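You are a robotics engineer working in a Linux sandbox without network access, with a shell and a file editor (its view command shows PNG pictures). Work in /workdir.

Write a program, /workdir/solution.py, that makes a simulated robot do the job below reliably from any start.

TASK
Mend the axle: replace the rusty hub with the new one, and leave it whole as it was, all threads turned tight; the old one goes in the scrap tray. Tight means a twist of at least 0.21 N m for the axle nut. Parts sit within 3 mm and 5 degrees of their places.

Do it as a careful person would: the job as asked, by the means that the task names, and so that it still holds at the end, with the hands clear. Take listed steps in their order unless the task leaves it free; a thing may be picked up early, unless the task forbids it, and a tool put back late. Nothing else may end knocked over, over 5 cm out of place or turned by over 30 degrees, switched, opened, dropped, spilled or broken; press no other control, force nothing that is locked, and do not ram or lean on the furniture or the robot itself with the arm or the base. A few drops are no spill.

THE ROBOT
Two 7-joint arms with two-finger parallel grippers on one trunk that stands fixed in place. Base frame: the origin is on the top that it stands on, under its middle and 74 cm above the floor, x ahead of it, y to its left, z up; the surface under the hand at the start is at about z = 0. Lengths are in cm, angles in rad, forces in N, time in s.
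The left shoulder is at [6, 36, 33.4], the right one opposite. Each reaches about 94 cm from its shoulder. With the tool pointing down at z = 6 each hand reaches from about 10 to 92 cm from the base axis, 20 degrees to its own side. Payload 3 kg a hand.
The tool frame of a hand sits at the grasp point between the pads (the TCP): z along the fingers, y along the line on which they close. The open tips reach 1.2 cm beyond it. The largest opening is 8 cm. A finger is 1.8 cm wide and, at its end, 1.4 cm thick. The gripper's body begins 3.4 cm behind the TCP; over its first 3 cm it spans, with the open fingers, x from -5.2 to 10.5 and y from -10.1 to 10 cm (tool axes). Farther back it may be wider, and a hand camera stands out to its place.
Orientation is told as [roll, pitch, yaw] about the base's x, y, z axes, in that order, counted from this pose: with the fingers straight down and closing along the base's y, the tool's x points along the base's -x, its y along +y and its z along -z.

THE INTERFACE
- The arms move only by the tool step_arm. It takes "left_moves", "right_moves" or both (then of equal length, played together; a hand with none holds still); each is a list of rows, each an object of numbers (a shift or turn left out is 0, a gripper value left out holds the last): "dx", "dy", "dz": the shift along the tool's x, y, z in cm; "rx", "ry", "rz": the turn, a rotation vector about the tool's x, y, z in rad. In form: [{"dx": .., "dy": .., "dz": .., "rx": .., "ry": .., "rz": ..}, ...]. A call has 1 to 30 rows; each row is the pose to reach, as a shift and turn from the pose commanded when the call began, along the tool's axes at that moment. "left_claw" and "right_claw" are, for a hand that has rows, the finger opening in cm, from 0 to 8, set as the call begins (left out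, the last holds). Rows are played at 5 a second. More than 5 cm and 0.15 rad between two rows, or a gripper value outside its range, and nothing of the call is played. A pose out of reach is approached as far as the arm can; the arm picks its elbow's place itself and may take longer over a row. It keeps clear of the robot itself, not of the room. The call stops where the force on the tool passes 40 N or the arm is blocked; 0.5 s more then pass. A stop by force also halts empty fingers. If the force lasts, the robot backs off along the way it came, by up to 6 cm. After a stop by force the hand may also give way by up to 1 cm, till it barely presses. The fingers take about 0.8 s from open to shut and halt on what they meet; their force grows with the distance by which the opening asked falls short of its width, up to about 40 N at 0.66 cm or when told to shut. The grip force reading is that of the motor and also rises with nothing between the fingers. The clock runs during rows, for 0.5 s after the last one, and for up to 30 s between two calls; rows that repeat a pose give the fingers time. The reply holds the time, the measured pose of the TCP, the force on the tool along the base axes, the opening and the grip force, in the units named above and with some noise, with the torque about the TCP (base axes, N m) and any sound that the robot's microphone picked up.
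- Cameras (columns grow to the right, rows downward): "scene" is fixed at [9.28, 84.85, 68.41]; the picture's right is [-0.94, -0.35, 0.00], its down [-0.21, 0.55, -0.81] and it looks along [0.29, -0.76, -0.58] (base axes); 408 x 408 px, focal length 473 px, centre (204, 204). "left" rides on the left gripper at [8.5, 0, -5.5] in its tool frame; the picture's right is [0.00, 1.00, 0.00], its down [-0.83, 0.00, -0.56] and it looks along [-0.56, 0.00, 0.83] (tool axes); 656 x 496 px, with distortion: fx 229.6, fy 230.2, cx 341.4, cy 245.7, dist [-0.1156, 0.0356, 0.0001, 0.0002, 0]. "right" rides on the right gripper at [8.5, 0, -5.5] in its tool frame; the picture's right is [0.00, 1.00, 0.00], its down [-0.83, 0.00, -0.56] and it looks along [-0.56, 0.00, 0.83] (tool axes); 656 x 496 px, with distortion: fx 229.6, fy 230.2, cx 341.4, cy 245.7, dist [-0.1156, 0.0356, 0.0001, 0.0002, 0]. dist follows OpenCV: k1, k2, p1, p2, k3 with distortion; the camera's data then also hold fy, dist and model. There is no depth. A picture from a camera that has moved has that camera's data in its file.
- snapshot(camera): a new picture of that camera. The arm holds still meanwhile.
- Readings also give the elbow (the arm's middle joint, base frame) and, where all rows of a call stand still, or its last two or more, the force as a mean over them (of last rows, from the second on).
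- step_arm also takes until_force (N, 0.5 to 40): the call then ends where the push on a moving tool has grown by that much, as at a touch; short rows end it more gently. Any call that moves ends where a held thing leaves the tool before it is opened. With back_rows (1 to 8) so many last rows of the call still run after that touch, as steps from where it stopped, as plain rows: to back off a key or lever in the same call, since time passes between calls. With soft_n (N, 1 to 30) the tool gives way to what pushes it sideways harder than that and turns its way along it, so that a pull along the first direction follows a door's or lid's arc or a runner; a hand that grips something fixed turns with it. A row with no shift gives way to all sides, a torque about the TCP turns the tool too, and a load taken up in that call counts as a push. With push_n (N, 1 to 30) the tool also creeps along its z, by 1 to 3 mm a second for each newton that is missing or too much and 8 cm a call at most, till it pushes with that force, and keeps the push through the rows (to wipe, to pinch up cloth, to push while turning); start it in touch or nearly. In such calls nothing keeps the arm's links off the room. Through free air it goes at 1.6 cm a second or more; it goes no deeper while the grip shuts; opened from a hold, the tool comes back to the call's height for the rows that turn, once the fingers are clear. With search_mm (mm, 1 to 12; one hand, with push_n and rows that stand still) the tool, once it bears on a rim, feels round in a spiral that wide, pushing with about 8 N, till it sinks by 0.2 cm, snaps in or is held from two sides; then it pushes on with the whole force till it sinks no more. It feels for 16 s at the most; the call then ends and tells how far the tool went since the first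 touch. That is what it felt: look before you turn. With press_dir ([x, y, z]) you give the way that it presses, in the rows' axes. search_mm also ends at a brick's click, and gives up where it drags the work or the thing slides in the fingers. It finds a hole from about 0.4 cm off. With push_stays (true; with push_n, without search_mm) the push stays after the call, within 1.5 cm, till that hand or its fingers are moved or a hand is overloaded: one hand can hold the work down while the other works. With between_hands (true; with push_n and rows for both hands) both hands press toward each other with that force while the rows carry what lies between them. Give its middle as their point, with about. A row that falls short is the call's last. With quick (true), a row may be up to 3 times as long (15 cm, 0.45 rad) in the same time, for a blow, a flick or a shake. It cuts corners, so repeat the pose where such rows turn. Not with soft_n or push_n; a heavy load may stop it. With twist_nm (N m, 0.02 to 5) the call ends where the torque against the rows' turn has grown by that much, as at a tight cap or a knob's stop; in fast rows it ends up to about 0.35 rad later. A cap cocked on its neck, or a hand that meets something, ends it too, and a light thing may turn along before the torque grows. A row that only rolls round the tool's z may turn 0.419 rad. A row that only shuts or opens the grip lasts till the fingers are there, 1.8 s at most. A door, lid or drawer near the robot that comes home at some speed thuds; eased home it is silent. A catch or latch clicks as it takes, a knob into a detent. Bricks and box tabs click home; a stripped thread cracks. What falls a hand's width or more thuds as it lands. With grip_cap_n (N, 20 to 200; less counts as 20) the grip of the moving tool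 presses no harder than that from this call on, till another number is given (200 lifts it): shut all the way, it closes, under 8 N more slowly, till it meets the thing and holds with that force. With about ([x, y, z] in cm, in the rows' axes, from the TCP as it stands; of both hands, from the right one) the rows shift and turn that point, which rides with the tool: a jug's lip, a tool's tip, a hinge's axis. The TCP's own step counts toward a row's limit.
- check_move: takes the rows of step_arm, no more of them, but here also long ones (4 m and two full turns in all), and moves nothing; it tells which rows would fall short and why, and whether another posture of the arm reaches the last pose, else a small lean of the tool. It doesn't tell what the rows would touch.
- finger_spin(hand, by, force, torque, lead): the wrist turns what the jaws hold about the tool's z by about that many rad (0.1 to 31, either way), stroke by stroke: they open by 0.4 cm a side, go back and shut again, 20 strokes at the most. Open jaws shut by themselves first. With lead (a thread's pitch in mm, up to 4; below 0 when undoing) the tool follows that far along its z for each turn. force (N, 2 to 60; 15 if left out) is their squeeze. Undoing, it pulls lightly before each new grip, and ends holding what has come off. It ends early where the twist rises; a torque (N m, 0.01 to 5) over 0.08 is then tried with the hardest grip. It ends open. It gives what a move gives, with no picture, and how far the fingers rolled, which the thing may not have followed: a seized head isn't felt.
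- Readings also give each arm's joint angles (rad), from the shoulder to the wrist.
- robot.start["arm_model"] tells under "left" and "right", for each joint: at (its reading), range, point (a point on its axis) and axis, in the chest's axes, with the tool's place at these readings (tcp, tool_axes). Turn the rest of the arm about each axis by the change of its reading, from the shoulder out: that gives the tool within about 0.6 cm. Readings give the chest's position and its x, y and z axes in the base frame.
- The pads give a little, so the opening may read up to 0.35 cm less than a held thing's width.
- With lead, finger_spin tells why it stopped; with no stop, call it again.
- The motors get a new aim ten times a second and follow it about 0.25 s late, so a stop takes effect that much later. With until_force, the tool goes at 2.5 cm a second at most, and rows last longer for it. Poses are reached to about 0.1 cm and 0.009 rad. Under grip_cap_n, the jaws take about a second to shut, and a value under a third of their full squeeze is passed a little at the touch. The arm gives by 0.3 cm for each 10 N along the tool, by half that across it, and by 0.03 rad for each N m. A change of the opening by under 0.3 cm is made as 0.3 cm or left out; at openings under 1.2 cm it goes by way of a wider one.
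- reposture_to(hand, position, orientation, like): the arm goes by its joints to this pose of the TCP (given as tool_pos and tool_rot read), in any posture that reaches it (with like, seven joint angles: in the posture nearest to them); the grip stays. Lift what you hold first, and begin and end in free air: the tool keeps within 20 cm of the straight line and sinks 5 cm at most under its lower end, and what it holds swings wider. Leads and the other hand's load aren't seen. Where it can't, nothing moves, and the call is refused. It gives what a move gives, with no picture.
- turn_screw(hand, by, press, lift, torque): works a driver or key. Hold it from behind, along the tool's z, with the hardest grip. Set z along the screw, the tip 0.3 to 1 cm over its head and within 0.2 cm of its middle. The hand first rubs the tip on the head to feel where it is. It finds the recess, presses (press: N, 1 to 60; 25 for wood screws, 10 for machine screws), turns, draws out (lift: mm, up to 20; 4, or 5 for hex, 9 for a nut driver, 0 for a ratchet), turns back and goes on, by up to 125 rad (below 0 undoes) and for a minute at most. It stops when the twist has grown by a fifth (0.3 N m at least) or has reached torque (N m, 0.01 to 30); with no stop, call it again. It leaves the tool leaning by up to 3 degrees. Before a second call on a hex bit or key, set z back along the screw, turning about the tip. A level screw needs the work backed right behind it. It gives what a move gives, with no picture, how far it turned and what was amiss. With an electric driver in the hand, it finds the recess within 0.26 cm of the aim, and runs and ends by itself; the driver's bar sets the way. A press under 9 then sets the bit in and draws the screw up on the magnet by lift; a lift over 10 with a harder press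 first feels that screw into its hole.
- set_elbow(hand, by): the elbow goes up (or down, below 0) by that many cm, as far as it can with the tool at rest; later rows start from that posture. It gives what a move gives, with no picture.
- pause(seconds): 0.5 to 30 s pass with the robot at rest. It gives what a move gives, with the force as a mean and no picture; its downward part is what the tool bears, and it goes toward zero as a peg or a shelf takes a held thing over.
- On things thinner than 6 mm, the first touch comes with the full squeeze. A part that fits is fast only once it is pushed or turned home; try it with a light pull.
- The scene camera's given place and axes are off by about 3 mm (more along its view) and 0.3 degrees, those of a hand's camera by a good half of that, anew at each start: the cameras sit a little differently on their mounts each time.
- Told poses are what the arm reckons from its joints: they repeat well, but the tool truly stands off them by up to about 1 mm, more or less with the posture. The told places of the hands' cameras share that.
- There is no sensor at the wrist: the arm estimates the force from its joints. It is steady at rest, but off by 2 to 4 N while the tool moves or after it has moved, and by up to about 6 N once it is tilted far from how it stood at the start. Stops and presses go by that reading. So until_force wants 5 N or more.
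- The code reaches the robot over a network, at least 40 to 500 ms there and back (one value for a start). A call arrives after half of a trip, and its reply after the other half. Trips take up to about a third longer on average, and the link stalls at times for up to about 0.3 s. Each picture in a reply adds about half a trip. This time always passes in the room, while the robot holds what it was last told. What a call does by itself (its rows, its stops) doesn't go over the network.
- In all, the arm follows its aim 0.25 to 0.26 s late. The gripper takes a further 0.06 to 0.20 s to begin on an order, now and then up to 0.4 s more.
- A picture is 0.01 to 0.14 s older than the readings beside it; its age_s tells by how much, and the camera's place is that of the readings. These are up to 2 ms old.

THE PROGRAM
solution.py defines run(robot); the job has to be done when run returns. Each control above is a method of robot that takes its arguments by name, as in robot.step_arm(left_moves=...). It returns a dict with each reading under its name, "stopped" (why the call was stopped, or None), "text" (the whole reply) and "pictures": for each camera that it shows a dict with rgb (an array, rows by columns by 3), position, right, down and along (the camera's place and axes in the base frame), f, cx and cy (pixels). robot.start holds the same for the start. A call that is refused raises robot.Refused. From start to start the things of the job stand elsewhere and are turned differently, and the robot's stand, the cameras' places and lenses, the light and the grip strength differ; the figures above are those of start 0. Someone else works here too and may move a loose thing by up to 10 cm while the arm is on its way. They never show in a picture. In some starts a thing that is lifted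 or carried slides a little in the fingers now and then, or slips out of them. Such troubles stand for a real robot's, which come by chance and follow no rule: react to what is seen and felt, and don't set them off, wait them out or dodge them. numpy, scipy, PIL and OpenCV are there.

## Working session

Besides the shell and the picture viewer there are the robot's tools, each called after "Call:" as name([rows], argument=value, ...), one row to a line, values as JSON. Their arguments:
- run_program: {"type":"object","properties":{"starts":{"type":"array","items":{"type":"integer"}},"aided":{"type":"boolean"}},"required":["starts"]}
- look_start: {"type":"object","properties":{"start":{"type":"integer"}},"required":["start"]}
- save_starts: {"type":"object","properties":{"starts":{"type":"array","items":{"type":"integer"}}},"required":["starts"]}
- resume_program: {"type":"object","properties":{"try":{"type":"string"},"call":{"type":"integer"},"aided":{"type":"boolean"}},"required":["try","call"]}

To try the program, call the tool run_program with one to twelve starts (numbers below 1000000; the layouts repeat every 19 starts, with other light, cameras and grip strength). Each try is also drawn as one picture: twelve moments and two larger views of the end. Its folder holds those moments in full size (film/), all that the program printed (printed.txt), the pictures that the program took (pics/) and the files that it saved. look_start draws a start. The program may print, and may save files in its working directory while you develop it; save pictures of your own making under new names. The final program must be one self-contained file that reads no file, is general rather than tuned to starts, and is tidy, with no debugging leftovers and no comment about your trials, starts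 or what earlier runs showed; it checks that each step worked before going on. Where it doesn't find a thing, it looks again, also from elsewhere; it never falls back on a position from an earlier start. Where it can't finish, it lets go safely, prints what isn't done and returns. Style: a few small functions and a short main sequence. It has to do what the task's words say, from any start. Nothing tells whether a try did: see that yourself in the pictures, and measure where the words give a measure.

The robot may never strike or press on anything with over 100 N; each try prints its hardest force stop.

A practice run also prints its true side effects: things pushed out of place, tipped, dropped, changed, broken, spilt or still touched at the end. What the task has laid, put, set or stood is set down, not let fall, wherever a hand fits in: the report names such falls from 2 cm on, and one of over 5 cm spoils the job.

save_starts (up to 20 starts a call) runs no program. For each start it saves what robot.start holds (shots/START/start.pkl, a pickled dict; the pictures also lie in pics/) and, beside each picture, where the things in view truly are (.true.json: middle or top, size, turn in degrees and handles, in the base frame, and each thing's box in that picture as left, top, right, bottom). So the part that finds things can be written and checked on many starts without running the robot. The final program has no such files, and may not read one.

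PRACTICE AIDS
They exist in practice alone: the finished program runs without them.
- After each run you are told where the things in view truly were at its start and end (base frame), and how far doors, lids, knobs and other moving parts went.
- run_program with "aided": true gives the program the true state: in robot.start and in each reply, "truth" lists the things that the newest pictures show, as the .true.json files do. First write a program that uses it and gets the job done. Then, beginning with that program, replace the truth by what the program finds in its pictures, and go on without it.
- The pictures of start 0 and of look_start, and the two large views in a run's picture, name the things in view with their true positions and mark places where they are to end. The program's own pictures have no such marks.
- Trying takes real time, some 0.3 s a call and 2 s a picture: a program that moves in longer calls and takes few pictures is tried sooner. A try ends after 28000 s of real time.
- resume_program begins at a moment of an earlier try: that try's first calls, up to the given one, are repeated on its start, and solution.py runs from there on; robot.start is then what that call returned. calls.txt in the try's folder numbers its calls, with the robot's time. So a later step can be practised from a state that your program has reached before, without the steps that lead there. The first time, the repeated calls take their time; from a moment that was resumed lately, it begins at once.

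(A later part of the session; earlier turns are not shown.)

```bash
cd /workdir && cat src/d_job.py
```

```text
# ---------------------------------------------------------------- the job

CAMERA = (8.5, 0, -5.5)  # in the hand's frame
LOOK_LEAN = 0.6  # at this lean the camera looks straight down
LOOKOUTS = [(48, 45, 0.2), (50, 20, -0.3), (45, -12, -0.8), (26, 5, -1.0), (30, 30, -0.2)]  # x, y, yaw; left hand
MANNERS = [(0, False), (-0.3, False), (0.3, False), (0, True), (0.4, True), (-0.6, False), (0.6, False)]
SLACK = 2.8  # how much wider than a part the fingers open for it
TIGHT = 0.4  # N m
SPINS, TRIES = 6, 10


class Job:
    """The steps that the hands take on the bench. One hand works at a time while the other rests."""

    def __init__(self, robot):
        self.robot, self.bench = robot, Bench()
        self.hands = [Hand(robot, "left"), Hand(robot, "right")]
        self.hand, self.held, self.grip = self.hands[0], None, None  # grip: the held part's pose in the hand
        self.studs = 0.0  # how the old hub was turned on the axle
        self.loose = set()  # which of the nut and the cap have been undone
        self.misses = []  # poses at which the last grasps failed

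    # ------------------------------------------------------------ getting about

    def clearance(self, tool, things, shifts=np.zeros((1, 3))):
        """How far the hand and its load keep from everything, at this pose moved by each of the shifts."""
        points, radii = self.hand.balls(tool, min(self.hand.opening + SLACK * bool(self.held), 8))
        floor = (points[:, 2] - radii + 1.0).min() + shifts[:, 2]
        if self.held:
            load = hull(self.held, tool @ self.grip)[::2]
            points, radii = np.vstack([points, load]), np.r_[radii, np.zeros(len(load))]
        points = points + shifts[:, None]
        gaps = np.minimum(distance_to(things, points), self.bench.room.gap(points) - 1) - radii
        return np.minimum(gaps.min(1), 3 * floor)

    def travel(self, target):
        """Go to the target, as low as the things in between allow. Close to them the hand feels its way down."""
        hand, things, lifts = self.hand, self.bench.others(self.held), np.arange(0, 32, 0.5)
        if hand.tangled() and not self.held:
            hand.untangle()
        path = [hand.aimed] + hand.route(target, 1.5)
        gaps = np.array([self.clearance(tool, things, lifts[:, None] * UP) for tool in path])
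        need = lifts[np.argmax(gaps >= np.minimum(1.3, gaps.max(1, keepdims=True)), 1)]
        apart = abs(np.arange(len(path)) - np.arange(len(path))[:, None])
        arch = (ndimage.maximum_filter1d(need, 3) - 2.0 * apart).max(1)
        raised, stride = [shifted(tool, lift * UP) for tool, lift in zip(path, arch)], 1 if self.held else 2
        ending = [shifted(target, lift * UP) for lift in sorted({arch[-1], need[-1]}, reverse=True)]
        hand.go(*raised[stride * (arch[0] == 0):-1:stride], *ending, step=3.5)
        if need[-1] and hand.feel(target[2, 3], 0.45):
            raise Setback("the hand met something")
        hand.raise_elbow()

    def choose(self, poses, least, ignore=(), above=0.0, merits=repeat(0)):
        """The roomiest and handiest of these poses that has this clearance and is reached from above."""
        rated = []
        for tool, merit in zip(poses, merits):
            gap = self.clearance(tool, self.bench.others(*ignore))[0]
            misses = sum(np.linalg.norm(difference(tool, miss) * [1, 1, 1, 4, 4, 4]) < 2 for miss in self.misses)
            if gap > least and misses < 2:
                rated.append((merit + min(gap, 2.5) + 4 * min(gap, 0) - self.hand.strain(tool) - 2 * misses, tool))
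        rated.sort(key=lambda item: -item[0])
        return next((tool for _, tool in rated[:12] if self.hand.reaches(tool, above)), None)

    def hands_for(self, point, lean, first):
        """Both hands, the better one for working at this point and lean ahead of the other."""
        def strain(hand):
            across_trunk = (22 + 0.3 * abs(point[1]) - point[0]) * (hand.sign * point[1] < 0)
            return max(0, 33 - 26 * lean - hand.span(point), hand.span(point) - 72, across_trunk), hand is not first
        return sorted(self.hands, key=strain)

    def fitter(self, name):
        """The hand that takes this part off the axle or puts it on."""
        return self.hands_for(self.bench["axle"][:3, 3], PARTS[name].lean, self.hands[0])[0]

    def use(self, hand):
        """Go on with this hand."""
        if hand is not self.hand:
            self.travel(self.hand.rest)
            self.hand = hand
        if not hand.mount.any():
            self.calibrate()

    # ------------------------------------------------------------ looking

    def look_from(self, poses):
        """A list with a picture from the best of these poses; it is empty if the hand doesn't get there."""
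        tool = self.choose(poses, 1.0)
        with suppress(Setback):
            if tool is not None:
                self.travel(tool)
                return [self.hand.look()]
        return []

    def look_down(self, point, height):
        """A picture from straight above a point, in a list."""
        for hand, lift in product(self.hands_for(point, LOOK_LEAN, self.hand), (height, height + 8, height + 16)):
            self.use(hand)
            views = self.look_from([tool_pose(point + [2.5 * np.cos(yaw), 2.5 * np.sin(yaw), lift], yaw, LOOK_LEAN)
                                    for yaw in hand.yaw_at(point, np.arange(-2.4, 1.7, 0.4))])
            if views:
                return views
        return []

    def look_round(self, point, radius):
        """Slanting pictures of something this big from three sides."""
        self.use(self.hands_for(point, 0.2, self.hand)[0])
        views = []
        for twist in (1.2, -0.7, -2.6)[::1 if self.hand.joints[6] > WRIST_MIDDLE else -1]:
            for back, size in ((4, 1), (0, 1), (8, 1.7), (0, 1.7), (-4, 1.7), (2, 2.6)):
                tools = [tool_pose(point + moved(pose(turn=yaw * UP), (-back, 0, (7 + radius) * size)), yaw)
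                         for yaw in self.hand.yaw_at(point, twist + np.array([-0.5, 0, 0.5]))]
                view = self.look_from(tool for tool in tools if self.hand.stretch(tool) > 22
                                      and self.bench.room.in_sight(point, moved(tool, CAMERA)))
                views += view
                if view:
                    break
        for offset in ring(7, 0, around(3)) if len(views) < 2 else ():
            views += self.look_down(point + offset, 7 + radius)
        return views

    def look_around(self, shift):
        """Pictures of the table from high above."""
        hand, views = self.hand, []
        for x, y, yaw in LOOKOUTS:
            tool = tool_pose((x + shift, y * hand.sign, 36), yaw * hand.sign, LOOK_LEAN)
            if self.bench.room:
                views += self.look_from([tool]) or self.look_from([shifted(tool, 8 * UP)])
            elif hand.reaches(tool, 0):
                hand.go(*hand.route(tool, 4.0))
                views.append(hand.look())
        return views

    def survey(self):
        """Find the axle, the new hub and the tray, and map the rest."""
        bench, views = self.bench, []
        wanted = {"rusty hub": [pose(HUB.seat * UP)], "new hub": [pose()], "tray": rests("tray")}
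        self.hands[1].go(self.hands[1].rest)
        for shift in (0, -5, 5):
            views = self.look_around(shift)
            for name in wanted.keys() - bench.keys():
                match, place = bench.refine(name, search(name, wanted[name], TABLE, views)[0], views, 0.5)
                if match > LEAST_MATCH[name]:
                    bench[name] = place
            if len(bench) == len(wanted):
                break
        else:
            raise GiveUp(f"not found: {', '.join(wanted.keys() - bench.keys())}")
        bench["rusty hub"][2, 3] = HUB.seat
        bench["axle"] = shifted(bench["rusty hub"], -HUB.seat * UP)
        bench["axle"] = best_turn("axle", bench, views)
        bench.update({name: bench.seat(name) for name in ("spacer", "nut", "cap")})
        bench.room = Room(views, bench)
        self.studs = heading(bench["rusty hub"][:3, 0]) - heading(bench["axle"][:3, 0])

    def calibrate(self):
        """Look at the axle from several sides, which tells its place and how the camera sits on the hand."""
        bench, views = self.bench, []
        above = bench["axle"][:3, 3] + 21 * UP
        for twist, lean in ((0, 0.55), (1.2, 0), (-2.0, 0), (-1.0, 0), (0, 0)):
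            self.travel(tool_pose(above, self.hand.yaw_at(above, twist), lean))
            views.append(self.hand.look())
        places = fit(bench.stack(), bench, views, (0.5, 0.07, 0.0), [0.17] * 3 + [0.003] * 3)
        if edge_share("axle", bench | places, views) < 0.3:
            self.hand.mount[:] = 0
            raise Setback("the axle could not be measured")
        bench.update(places)

    def measure_grip(self, view):
        """See how the held part sits in the fingers. Returns False if it is far from how it was taken."""
        name, things = self.held, self.bench | {self.held: self.hand.pose @ self.grip}
        things[name] = best_shift(name, things, [view], grid([0.0], [0.0], np.arange(-0.9, 0.5, 0.05)))
        things |= fit([name], things, [view], (0.1, 0.15, 0.03))
        seen = edge_share(name, things, [view]) > 0.3
        if seen:
            self.grip = np.linalg.inv(self.hand.pose) @ things[name]
        self.bench[name] = self.hand.pose @ self.grip
        return seen

    def check(self, name, turned_over=False):
        """Look whether a thing is where it should be; search for it if it isn't, or may lie otherwise."""
        if turned_over or name not in self.bench or not self.bench.measure(name, [self.hand.look()], 1.0):
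            self.find(name)

    def find(self, name):
        """Search for a thing that has fallen or was moved: first near its last place, then all over the table."""
        bench, tried, best, sure = self.bench, [], (LEAST_MATCH[name], None), LEAST_MATCH[name] + 0.12
        last = bench.pop(name, self.hand.pose)[:3, 3] * [1, 1, 0]
        for hand, shift in ((None, 0), (self.hands[0], 0), (self.hands[1], 0), (self.hands[0], 5)):
            self.use(hand or self.hand)
            self.hand.jaws(8)
            views = self.look_around(shift) if hand else self.look_down(last, 26)
            for spot in islice(bench.guesses(name, views, last, [] if shift else tried), 3):
                close = self.look_round(spot + middle(name, pose()), radius_of(name))
                if len(close) > 1:
                    best = max(best, bench.recognise(name, spot, close), key=lambda item: item[0])
                if best[0] > sure:
                    break
            if best[0] > (LEAST_MATCH[name] if hand else sure):
                bench[name] = best[1]
                return
        raise GiveUp(f"the {name} was not found")

    # ------------------------------------------------------------ handling

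    def plan_grasp(self, name):
        """Take the hand that gets at a part. Returns its pose and the manner of the grasp."""
        bench, on_axle = self.bench, self.bench.on_axle(name)
        hands = self.hands_for(bench[name][:3, 3], lean_for(name, tilt_of(bench[name])), self.fitter(name))
        ways = list(product((0.1, -0.8), MANNERS))
        for allowed, hand in product((ways[:1], ways), hands):
            self.use(hand)
            hand.jaws(2 * radius_of(name) + SLACK)
            for least, manner in allowed:
                tool = self.choose(grasps(name, bench[name], *manner), least, bench.stack() if on_axle else [name], 6)
                if tool is not None:
                    return tool, manner
        raise Setback("no hand can get at it")

    def reach_for(self, name):
        """Bring the open fingers around a part, correcting by sight on the way."""
        tool, manner = self.plan_grasp(name)
        self.misses.append(tool)
        bench, hand, on_axle = self.bench, self.hand, self.bench.on_axle(name)
        hover = max(hull(name, bench[name])[:, 2].max(), AXLE_TIP * on_axle) + 3.2 - tool[2, 3]
        hand.jaws(width(name, np.linalg.inv(tool) @ bench[name]) + SLACK)
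        for height in (hover, 0):
            if height:
                self.travel(shifted(tool, height * UP))
            elif hand.feel(tool[2, 3], 0.45) and hand.pose[2, 3] > tool[2, 3] + 0.3:
                raise Setback("the fingers met something")
            view = hand.look()
            if on_axle:
                bench.measure_axle(view)
            if not bench.measure(name, [view], 1.5 if height and not on_axle else 0.5):
                raise Setback("it is no longer there")
            tool = min(grasps(name, bench[name], *manner), default=tool,
                       key=lambda other: np.linalg.norm(difference(tool, other)[3:]))
            hand.aim(shifted(tool, height * UP))

    def take(self, name):
        """Grip a part and lift it clear; the nut is unscrewed."""
        self.reach_for(name)
        bench, hand = self.bench, self.hand
        grip = np.linalg.inv(hand.pose) @ bench[name]
        self.loose |= {name} & {"nut", "cap"}
        if name == "nut" and bench.over_axle(bench[name][:3, 3], 0.5) and upright(bench[name]):
            self.unscrew()
        else:
            hand.jaws(0)
        if abs(hand.opening - width(name, grip)) > 0.7:
            raise Setback("the fingers did not get hold of it")
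        self.held, self.grip, self.misses = name, grip, []
        if bench.on_axle(name):
            hand.rise(1.0, step=0.15)
        self.lift()

    def unscrew(self):
        """Turn the nut off its thread. Near the thread's end, a light pull tells whether it is free."""
        hand, top = self.hand, THREAD_START + PARTS["nut"].grip
        hand.jaws(4.5)
        for _ in range(SPINS):
            if (hand.pose[2, 3] > top - 0.3 and hand.tug()) or hand.spin(-1, "come off"):
                return
        raise Setback("it does not come off its thread")

    def tighten(self):
        """Turn the held nut down its thread till it is tight."""
        self.held, self.bench["nut"] = None, self.bench.seat("nut")
        if not any(self.hand.spin(1, "rose to the torque", torque=TIGHT) for _ in range(SPINS)):
            raise Setback("it does not get tight")

    def lift(self):
        """Raise the held part straight up, off the axle or the table."""
        self.bench[self.held] = self.hand.pose @ self.grip
        clear = AXLE_TIP + 1.3 - hull(self.held, self.bench[self.held])[:, 2].min()
        self.hand.rise(max(clear, 0.1) if self.bench.on_axle(self.held) else 1.5)

    def tilt_at(self, lean):
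        """The held part's tilt at this lean of the hand."""
        tilt = tilt_of(tool_pose((0, 0, 0), 0, lean) @ self.grip)
        return min(tilt, np.pi - tilt) if PARTS[self.held].either_way else tilt

    def can_grasp(self, name, place):
        return any(min(hand.strain(tool) for hand in self.hands) < 3
                   and self.clearance(tool, self.bench.others(name))[0] > 0.3 for tool in grasps(name, place))

    def carry(self, groups, height, ignore=()):
        """Bring the held part above the best place in the first group that has one. Returns that place.

        A group holds places with their merits.
        """
        for group in groups:
            places, merits = zip(*group)
            tool = self.choose(places @ np.linalg.inv(self.grip), -0.3, [self.held, *ignore], height, merits)
            if tool is not None:
                self.travel(shifted(tool, height * UP))
                return tool @ self.grip
        raise Setback("the hand cannot get to its place")

    def release(self):
        """Open the fingers and raise them till they are above everything around them."""
        if self.held:
            self.bench[self.held], self.held = self.hand.pose @ self.grip, None
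        self.hand.jaws(self.hand.opening + 1.6)
        lifts = np.arange(0, 20, 0.5)
        below = self.hand.pose[:3, 3] + grid([-3, 0, 3], [-3, 0, 3], [-2.8]) + lifts[:, None, None] * UP
        blocked = (distance_to(self.bench, below).min(1) < 0.3) | (below[:, 0, 2] < 0)
        self.hand.rise(lifts[blocked].max(initial=0) + 0.5)

    def set_down(self, spot=None):
        """Put the held part down on this spot, or else on a free one, as upright as the hand can turn it."""
        name, hand, toppled = self.held, self.hand, not upright(self.bench[self.held])
        righted = min(np.linspace(*LEANS, 131), key=lambda lean: self.tilt_at(lean) + 0.1 * abs(lean))
        goal = self.carry((self.places(lean, spot) for lean in np.linspace(righted, angles_of(hand.pose)[1], 3)), 1.5)
        self.measure_grip(hand.look())
        hand.aim(shifted(goal, 1.2 * UP) @ np.linalg.inv(self.grip))
        if not hand.feel(hand.pose[2, 3] - 2.5, 0.2):
            raise Setback("it did not come to stand")
        self.release()
        self.bench[name] = settled(name, shifted(goal, (self.bench[name] - goal)[:3, 3] * [1, 1, 0]))
        self.check(name, turned_over=toppled and upright(self.bench[name]))

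    def places(self, lean, spot):
        """The ways to put the held part down at this lean of the hand, on this spot or a free one, with merits."""
        name, tilt = self.held, self.tilt_at(lean)
        spots = self.free_spots(max(lean, lean_for(name, tilt))) if spot is None else [(spot, 0)]
        for (spot, merit), yaw in product(spots, around(16)):
            place = resting(name, tool_pose(spot, yaw, lean) @ self.grip, spot)
            yield place, merit + 6 * (tilt > 0.6 and self.can_grasp(name, settled(name, place)))

    def free_spots(self, lean):
        """The best spots on the table for handling the held part at this lean, with their merits."""
        name, bench, axle = self.held, self.bench, self.bench["axle"][:3, 3]
        spots = TABLE[::7][bench.room.bare_around(TABLE[::7]) > radius_of(name) + 3]
        spots = spots[distance_to(bench.others(name), spots) > radius_of(name) + 3]
        gaps = [self.clearance(tool_pose(axle + PARTS[name].grip * UP, yaw, lean), bench.others(name), spots - axle)
                for yaw in around(8)]
        merit = np.minimum(np.sort(gaps, 0)[-5:], 2.5).sum(0) + 0.5 * np.minimum(bench.room.bare_around(spots), 12)
        merit += 0.5 * np.minimum(bench.room.gap(spots + 24 * UP), 18) - 0.12 * np.linalg.norm(spots - axle, axis=1)
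        merit += np.minimum(spots[:, 0] - 24 - 8 * lean, 0)
        for hand in (self.hand, self.fitter(name)):
            merit += np.minimum(hand.span(spots), 38) - np.maximum(hand.span(spots), 68 - 10 * lean)
        for _ in range(10):
            best = merit.argmax()
            yield spots[best], merit[best]
            merit[np.linalg.norm(spots - spots[best], axis=1) < 5] = -np.inf

    def slide_on(self, name, depth):
        """Bring the held part down over the axle till its underside is at this height."""
        bench, hand = self.bench, self.hand
        turns = np.arange(4) * np.pi / 2 + self.studs if name == "new hub" else around(16)
        goals = [(bench["axle"] @ pose(depth * UP, turn * UP), 0) for turn in turns]
        goal, view = self.carry([goals], AXLE_TIP + 1.3 - depth, bench.stack()), hand.look()
        if not self.measure_grip(view):
            raise Setback("it sits askew in the fingers")
        bench.measure_axle(view, name)
        goal[:3, 3] = moved(bench["axle"], depth * UP)
        tool = goal @ np.linalg.inv(self.grip)
        hand.aim(shifted(tool, (AXLE_TIP + 0.6 - depth) * UP))
        hand.feel(tool[2, 3] - 0.5)
        if hand.pose[2, 3] > tool[2, 3] + 0.3:
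            hand.press(9, search_mm=4)
        if hand.pose[2, 3] > tool[2, 3] + 0.9:
            raise Setback("it does not go onto the axle")

    def press_home(self):
        """Press the held cap till it clicks."""
        for force in (20, 30):
            self.hand.press(force, rows=8)
            if "snap" in " ".join(self.hand.heard):
                return
        raise Setback("it does not click home")

    def recover(self, name, afresh=False):
        """After a setback: put down what the hand still holds, draw back, and see where the part is."""
        hand = self.hand
        lost = self.held and ("left the tool" in hand.stopped or abs(hand.opening - width(name, self.grip)) > 0.7)
        if self.held and not lost:
            self.lift()
        else:
            self.release()
        if afresh:
            hand.untangle()
        if self.held:
            self.set_down()
        if lost or afresh:
            self.find(name)
        else:
            self.check(name)

    def withdraw(self):
        """Put down whatever the hand still holds, here if nowhere else, and leave the work."""
        if self.held:
            with suppress(GiveUp, Setback, self.robot.Refused):
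                self.recover(self.held)
        with suppress(Setback, self.robot.Refused):
            if self.held:
                self.hand.feel(1.0)
                self.release()
            self.hand.rise(max(26 - self.hand.pose[2, 3], 0.1))

    # ------------------------------------------------------------ the steps; each says whether it is done

    def take_off(self, name):
        if self.bench[name][2, 3] > 0.3 or not upright(self.bench[name]):
            self.take(name)
            self.set_down()
        return self.bench[name][2, 3] <= 0.3 and upright(self.bench[name])

    def scrap(self, name):
        if not self.bench.in_tray(name):
            self.take(name)
            self.set_down(moved(self.bench["tray"], TRAY_FLOOR * UP))
        self.look_down(self.bench["tray"][:3, 3], 22)
        self.check("tray")
        return self.bench.in_tray(name)

    def put_on(self, name):
        if self.bench.seated(name) and name not in self.loose:
            return True
        self.take(name)
        if self.hand is not self.fitter(name) or self.tilt_at(PARTS[name].lean) > 0.15:
            self.set_down()
            return False
        self.hand.heard.clear()
        self.slide_on(name, THREAD_START if name == "nut" else PARTS[name].seat)
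        if name == "cap":
            self.press_home()
        if name == "nut":
            self.tighten()
        self.loose.discard(name)
        self.release()
        self.check(name)
        return self.bench.seated(name)

    def keep_at(self, step, name):
        """Do a step; after a setback let go, look where the part is and do it again."""
        setbacks, pending = [], False
        for _ in range(TRIES):
            try:
                if pending:
                    self.recover(name, afresh=setbacks.count(setbacks[-1]) > 1)
                pending = False
                if step(name):
                    return
            except (Setback, self.robot.Refused) as setback:
                print(f"{name}: {setback}")
                setbacks, pending = setbacks + [str(setback)], True
        raise GiveUp("it did not work in several tries")


def run(robot):
    job = Job(robot)
    steps = [(job.take_off, "cap"), (job.take_off, "nut"), (job.take_off, "spacer"), (job.scrap, "rusty hub"),
             (job.put_on, "new hub"), (job.put_on, "spacer"), (job.put_on, "nut"), (job.put_on, "cap")]
    try:
        job.survey()
        while steps:
            job.keep_at(*steps[0])
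            steps.pop(0)
        print("The axle is mended.")
    except (GiveUp, Setback, robot.Refused) as reason:
        print(f"Stopped: {reason}. Not done:", ", ".join(f"{step.__name__} {name}" for step, name in steps))
    job.withdraw()
```

```bash
cd /workdir && cat mk.sh lg.sh sm.sh ev.sh && cat src/z_debug.py src/y_drops.py src/x_right.py && cat dev/ed.py dev/u.py && cat dev/t43.py && ls; ls runs 2>/dev/null | tail -5
```

```text
#!/bin/sh
# mk.sh [debug files...]: build solution.py
cd /workdir; cat src/a_see.py src/b_move.py src/c_bench.py src/d_job.py "$@" > solution.py; python3 -m py_compile solution.py && wc -l solution.py
#!/bin/sh
# lg.sh run [grep -v pattern]: condensed log
grep -v "snapshot\|> release\|> carry\|_claw=[1-9]" /workdir/runs/$1/log.txt | sed 's/  */ /g; s/\[ /[/g; s/ \]/]/g; s/the force on the tool changed.*/TOUCH/; s/left hand would fall short: //; s/step moves/m/' | cut -c1-${2:-170}
#!/bin/sh
# sm.sh run [width]: events only
grep "SETBACK\|PRACTICE\|refines\|< \|False\|check: NO\|repo \|heard: \(thud\|crack\|clat\)\|out of reach\|END" /workdir/runs/$1/log.txt | grep -v "< take_off .* True\|< put_on .* True\|< scrap .* True\|slipped" | sed 's/  */ /g; s/\[ /[/g; s/ \]/]/g; s/ cpu [0-9]*$//; s/true tilt/T/; s/ yaw [-0-9.]*//g; s/^ *\([0-9]*\) [0-9.]* /\1 /; s/\(refines \[[^]]*\]\).* =>/\1 =>/; s/hand would fall short.*(row [0-9]*://; s/PRACTICE //' | awk '/check: NO/{n++; if(n>1) next} !/check: NO/{n=0} NR>1{print}' | cut -c1-${2:-120}
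#!/bin/sh
# ev.sh run: grasps, set-downs and finds
grep "SETBACK\|PRACTICE\|< find\|False\|_claw=0 \|grip \|repo " /workdir/runs/$1/log.txt | grep -v "< take_off\|< put_on" | sed 's/  */ /g; s/\[ /[/g; s/ \]/]/g; s/ cpu [0-9]*$//; s/true tilt/T/; s/ yaw [-0-9.]*//g; s/^ *\([0-9]*\) [0-9.]* /\1 /; s/step\(R*\) moves=1 _claw=0/GRASP\1/; s/ F \[.*\] op/ op/; s/ change \[[^]]*\]//; s/ None at//' | cut -c1-${2:-110}


# ======== debug wrapper (not part of the final program)
import pickle, time as _time
np.set_printoptions(precision=2, suppress=True, linewidth=220)
_NM = {'dust cap': 'cap', 'axle nut': 'nut', 'thrust spacer': 'spacer', 'rusty hub': 'rusty hub', 'new hub': 'new hub', 'scrap tray': 'tray'}
_LOG, _DEPTH, _S, _STACK = open("log.txt", "w", buffering=1), [0], dict(t=0, n=0, truth={}, job=None, shots=[]), []
def _log(*a): print(f"{_S['n']:3d} {_S['t']:6.1f}" + "  " * _DEPTH[0], *a, file=_LOG)
class _Counting:
    def __init__(s, r): s._r, s.start = r, r.start
    def __getattr__(s, k):
        def call(**a): _S['n'] += 1; return getattr(s._r, k)(**a)
        return call
class _Robot:
    def __init__(s, r): s._r, s.start, s.Refused = _Counting(r), r.start, r.Refused
    def __getattr__(s, k):
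        def call(**a):
            hook = globals().get("_HOOK")
            r = hook(s._r, k, a) if hook else getattr(s._r, k)(**a)
            _S['t'] = r.get('time', _S['t']); j = _S['job']; sd = j.hand.side
            for t in r.get('truth') or []:
                if t['name'] in _NM and k == 'snapshot': _S['truth'][_NM[t['name']]] = t
            if k == 'snapshot':
                p = dict(r['pictures'][a['camera']]); h = j.hand
                pickle.dump(dict(pic={q: v for q, v in p.items() if q != 'rgb'}, png=cv2.imencode('.png', p['rgb'])[1], truth=r.get('truth'), things=dict(j.bench), mount=h.mount.copy(), white=h.white / h.white[1], opening=h.opening, tool=h.pose, held=j.held, grip=j.grip, stack=list(_STACK), who=_S.get('who'), side=sd, studs=j.studs, group=_S.get('group')), open(f"v{_S['n']:03d}.pkl", "wb"))
                _log("snapshot")
            elif k == 'check_move':
                if "every row is in reach" not in r['text']: _log("check: NO", r['text'].split("\n")[-1][:130])
            else:
                ex = [l[:60] for l in r['text'].split("\n") if l.startswith(("heard", "fingers rolled")) or ("out of reach" in l and k != 'set_elbow')]
                o = {q: (len(v) if q.endswith('moves') else v) for q, v in a.items() if q not in ("press_dir", "hand", "force", "lead", "position", "orientation", "like")}
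                _log(k[:4] + ('R' if sd == 'right' else ''), *[f"{q[-5:]}={v:.3g}" for q, v in o.items()], np.array(r[sd + '_tool_pos']), np.array(r[sd + '_tool_rot']), 'F', np.array(r[sd + '_wrist_force']).round(), 'op', r[sd + '_opening'], *(['q', np.array(r[sd + '_joint angles']).round(1)] if k != 'step_arm' or len(a.get(sd + '_moves', [])) > 12 else []), *ex, (r['stopped'] or '').split('hand): ')[-1][:60])
            return r
        return call
def _vs(name):
    j, t = _S['job'], _S['truth'].get(name)
    if name not in j.bench: return f"(true {t.get('centre')} tilt {t.get('tilt')})" if t else ''
    p = j.bench[name]; m = middle(name, p)
    o = f"at {m} yaw {np.degrees(heading(p[:3, 0])):.0f} tilt {np.degrees(tilt_of(p)):.0f}"
    if t: o += f" ERR {m - (t.get('centre') or t['top'])} true tilt {t.get('tilt')} yaw {t['yaw']}"
    return o
def _wrap(cls, name):
    f = getattr(cls, name)
    def g(self, *a, **k):
        if cls is Job: _S['job'] = self
        j = _S['job']; who = a[0] if a and isinstance(a[0], str) else j.held
        if name == 'look_round': _S['group'] = (_S['n'], a[0])
        if who and name in ('find', 'take', 'check'): _S['who'] = who
        if name not in ('measure', 'measure_grip', 'measure_axle', 'look_round', 'refine', 'travel', 'lift', 'guesses', 'recognise', 'release', 'carry'): _log(">", name, who or '', _vs(who) if name in ('take',) else '')
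        _DEPTH[0] += 1; _STACK.append(name); before = j.bench.get('axle'); g0 = j.grip
        try: r = f(self, *a, **k)
        except (Setback, GiveUp) as e:
            if not hasattr(e, 'told'): _log("SETBACK", e); e.told = 1
            raise
        finally: _DEPTH[0] -= 1; _STACK.pop()
        if name == 'refine': _S['match'] = r[0]
        if name == 'refine' and 'measure' not in _STACK: _S.setdefault('refs', []).append(f"{r[0]:.2f}/{np.degrees(tilt_of(r[1])):.0f}")
        if name in ('recognise', 'survey'): _log("refines", *a[1:2], *_S.pop('refs', []), *([f"=> {r[0]:.2f}", middle(who, r[1]) if r[0] else '', len(a[2])] if name == 'recognise' else []))
        if name == 'measure': _log("measure", who, r, f"m={_S['match']:.2f}", _vs(who))
        if name == 'measure_grip': _log("grip", who, r, f"e={edge_share(who, j.bench, [a[0]]):.2f}", 'change', difference(g0, j.grip), _vs(who))
        if name in ('measure_axle', 'calibrate'): _log("axle", j.bench['axle'][:3, 3], difference(before, j.bench['axle'])[:3], j.hand.mount if name == 'calibrate' else '')
        if name in ('take_off', 'scrap', 'put_on', 'find'): _log("<", name, who, r, _vs(who), f"cpu {_time.process_time():.0f}")
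        return r
    g.__name__ = name; setattr(cls, name, g)
for _n in "survey calibrate measure measure_axle measure_grip refine recognise look_round travel lift check find take carry release set_down slide_on press_home recover take_off scrap put_on turn_over".split():
    for _c in (Job, Bench):
        if hasattr(_c, _n): _wrap(_c, _n)
_run = run
def run(robot):
    try: _run(_Robot(robot))
    finally: _log("END cpu", _time.process_time())


# ======== practice drops (not part of the final program)
_DROP_P = 0.3
def _HOOK(robot, name, args):
    j = _S['job']
    if 'rng' not in _S: _S['rng'] = np.random.default_rng(int(robot.start['pictures']['left']['rgb'].sum()) % 100000)
    rng = _S['rng']
    if name == 'step_arm' and j and j.held and _STACK[-1] in ('travel', 'lift') and _S.get('drops', 0) < 7 and rng.random() < _DROP_P * (0.4 if _STACK[-1] == 'lift' else 1):
        _S['drops'] = _S.get('drops', 0) + 1; sd = j.hand.side; mv, cl = sd + '_moves', sd + '_claw'
        rows = args[mv]; k = int(rng.integers(1, max(2, len(rows) - 1)))
        P = [pose([r[q] for q in ROW_KEYS[:3]], [r[q] for q in ROW_KEYS[3:]]) for r in rows]
        r = robot.step_arm(**{mv: rows[:k]})
        rest = [dict(zip(ROW_KEYS, map(float, difference(np.eye(4), np.linalg.inv(P[k - 1]) @ p)))) for p in P[k:k + 2]] or [{}]
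        _log("PRACTICE DROP", j.held, "at", np.array(r[sd + '_tool_pos']))
        robot.step_arm(**{mv: rest, cl: min(8, r[sd + '_opening'] + 0.9)})
        r = dict(robot.step_arm(**{mv: [{}], cl: 0})); r['stopped'] = 'practice: it left the tool'
        return r
    return getattr(robot, name)(**args)


# ======== practice: drop the cap and the nut again and again, and set them upright
def _run(robot):
    job = Job(robot); job.survey(); rng = np.random.default_rng(int(robot.start['pictures']['left']['rgb'].sum()) % 100000)
    def drop(name):
        job.take(name); spot = next(job.free_spots(0.5))[0]; h = job.hand
        job.travel(tool_pose(spot + rng.uniform(5, 11) * UP, h.yaw_at(spot, rng.uniform(-1.5, 0)), 0))
        h.go(tool_pose(h.aimed[:3, 3], angles_of(h.aimed)[0], rng.uniform(0.8, 1.25)))
        _log("PRACTICE DROP", name, h.pose[:3, 3]); h.jaws(7); h.go(tool_pose(h.aimed[:3, 3] + 4 * UP, angles_of(h.aimed)[0], 0.5)); job.held = None
        job.bench[name] = h.pose; return True
    def seek(name): job.find(name); return True
    for name, n in _PLAN:
        job.keep_at(job.take_off, name)
        for k in range(n):
            try:
                job.keep_at(drop, name); t0 = _S['t']; job.keep_at(seek, name); t1 = _S['truth'].get(name, {}).get('tilt')
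                job.keep_at(job.take_off, name)
                print(name, k, 'from', t1, 'to', _S['truth'][name].get('tilt'), f"{_S['t'] - t0:.0f}s")
            except (Setback, GiveUp) as e:
                print(name, k, 'FAILED', e); job.withdraw(); return
    job.withdraw()
_PLAN = [("cap", 2), ("nut", 3)]
def sub(f,a,b):
    s=open(f).read(); assert s.count(a)==1,(f,a,s.count(a)); open(f,'w').write(s.replace(a,b))
def between_(f,a,b,new):
    s=open(f).read(); i=s.index(a); k=s.index(b,i); open(f,'w').write(s[:i]+new+s[k:])
B='/workdir/src/b_move.py'; C='/workdir/src/c_bench.py'; D='/workdir/src/d_job.py'; A='/workdir/src/a_see.py'; Z='/workdir/src/z_debug.py'
import sys,pickle,glob,time,types
exec(''.join(open(f'/workdir/src/{n}.py').read() for n in ('a_see','b_move','c_bench','d_job')))
np.set_printoptions(precision=2,suppress=True,linewidth=200)
def load(f): return pickle.load(open(f,'rb'))
def shot(f,mount=None):
    d=load(f); p=dict(d['pic'],rgb=cv2.imdecode(d['png'],1)); d['view']=View(p,d['opening'],d['mount'] if mount is None else mount,d['white']); return d
_rooms={}
def fakejob(run,n):
    fs=sorted(glob.glob(f'/workdir/runs/{run}/v*.pkl')); d=shot(f'/workdir/runs/{run}/v{n:03d}.pkl')
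    st=load('/workdir/shots/0/start.pkl'); j=Job(types.SimpleNamespace(start=st)); j.bench.update(d['things']); j.held,j.grip=d['held'],d['grip']
    h=j.hand=j.hands[d.get('side')=='right']; h.aimed=h.pose=d['tool']; h.opening=d['opening']; h.joints=np.r_[np.zeros(6),h.twist_at(h.pose)]; h.mount=d['mount']
    if run not in _rooms: _rooms[run]=Room([shot(f)['view'] for f in fs[:5]],shot(fs[5])['things'])
    j.bench.room=_rooms[run]; return j,d
NM = {'dust cap': 'cap', 'axle nut': 'nut', 'thrust spacer': 'spacer', 'rusty hub': 'rusty hub', 'new hub': 'new hub', 'scrap tray': 'tray'}
def truth(d,name): return next((t for t in d['truth'] or [] if NM.get(t['name'])==name and 'centre' in t),None)
def draw(view,things,names,box=None,sc=3,gain=.75,out=640):
    im=view.picture['rgb'][...,::-1]; pts=[np.zeros(0,complex)]
    for n in names:
        px,sh=view.project(moved(things[n],outline(n,things,view.eye,.25))[:,0]); pts.append(px[sh])
    px=np.concatenate(pts)
    if box is None:
        c=px.mean() if len(px) else 340+240j; h=int(320/sc); box=(int(c.real)-h,int(c.imag)-h,2*h)
    x0,y0,w=box; sc=out/w; M=np.float32([[sc,0,-(x0-.5)*sc-.5],[0,sc,-(y0-.5)*sc-.5]])
    im=cv2.warpAffine((255*(im/255.)**gain).astype(np.uint8),M,(out,out),flags=cv2.INTER_CUBIC)
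    for p in px: cv2.circle(im,(int((M[0]@[p.real,p.imag,1])*16),int((M[1]@[p.real,p.imag,1])*16)),12,(0,255,0),-1,cv2.LINE_AA,4)
    return im
def sheet(ims,cols,f='/workdir/v/m.png',sc=1):
    ims=list(ims)
    while len(ims)%cols: ims.append(np.zeros_like(ims[0]))
    im=np.vstack([np.hstack(ims[i:i+cols]) for i in range(0,len(ims),cols)]); cv2.imwrite(f,cv2.resize(im,None,fx=sc,fy=sc,interpolation=cv2.INTER_AREA))
def label(im,t): cv2.putText(im,t,(4,14),0,.5,(0,255,255),1); return im
exec(open('/workdir/dev/u.py').read())
import re
def last_state(run,pat):
    L=open(f'/workdir/runs/{run}/log.txt').read().split('\n'); i=next(i for i,l in enumerate(L) if pat in l); n=int(L[i].split()[0])
    ns=[int(f[-7:-4]) for f in sorted(glob.glob(f'/workdir/runs/{run}/v*.pkl'))]
    return next(k for k in ns if k>n), [k for k in ns if k<=n][-3:]
ims=[]
for s,name in ((13,'spacer'),(15,'nut'),(22,'nut'),(28,'nut'),(14,'rusty hub')):
    run=f'037_start{s}'; n,prev=last_state(run,'no hand can'); j,d=fakejob(run,n); b=j.bench
    if name not in b: print(s,'missing'); continue
    print('==',s,name,middle(name,b[name]),np.degrees(tilt_of(b[name])).round(),{k:b[k][:3,3].round().tolist() for k in b if k!=name and b[k][2,3]<1})
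    for h in j.hands:
        j.hand=h; h.opening=min(8,2*radius_of(name)+SLACK); h.joints=np.zeros(7); best=[]
        for ease in np.arange(-1.3,1.31,0.1):
            for t in grasps(name,b[name],ease):
                best.append((j.clearance(t,b.others(name))[0].round(1),round(h.strain(t),1),*angles_of(t)[:2].round(1)))
        best=sorted(set(best),reverse=True); print(h.side,[tuple(map(float,x)) for x in best if x[1]<6][:5])
    v=shot(f'/workdir/runs/{run}/v{prev[-2]:03d}.pkl')['view']; ims.append(label(draw(v,b,[name],sc=1.4,out=420),str(s)))
sheet(ims,3)
__pycache__
dev
ev.sh
lg.sh
mk.sh
pics
runs
shots
sm.sh
solution.py
src
src_v1
src_v2
src_v3
src_v4
src_v5
start0
v
037_start20
037_start22
037_start24
037_start26
037_start28
```

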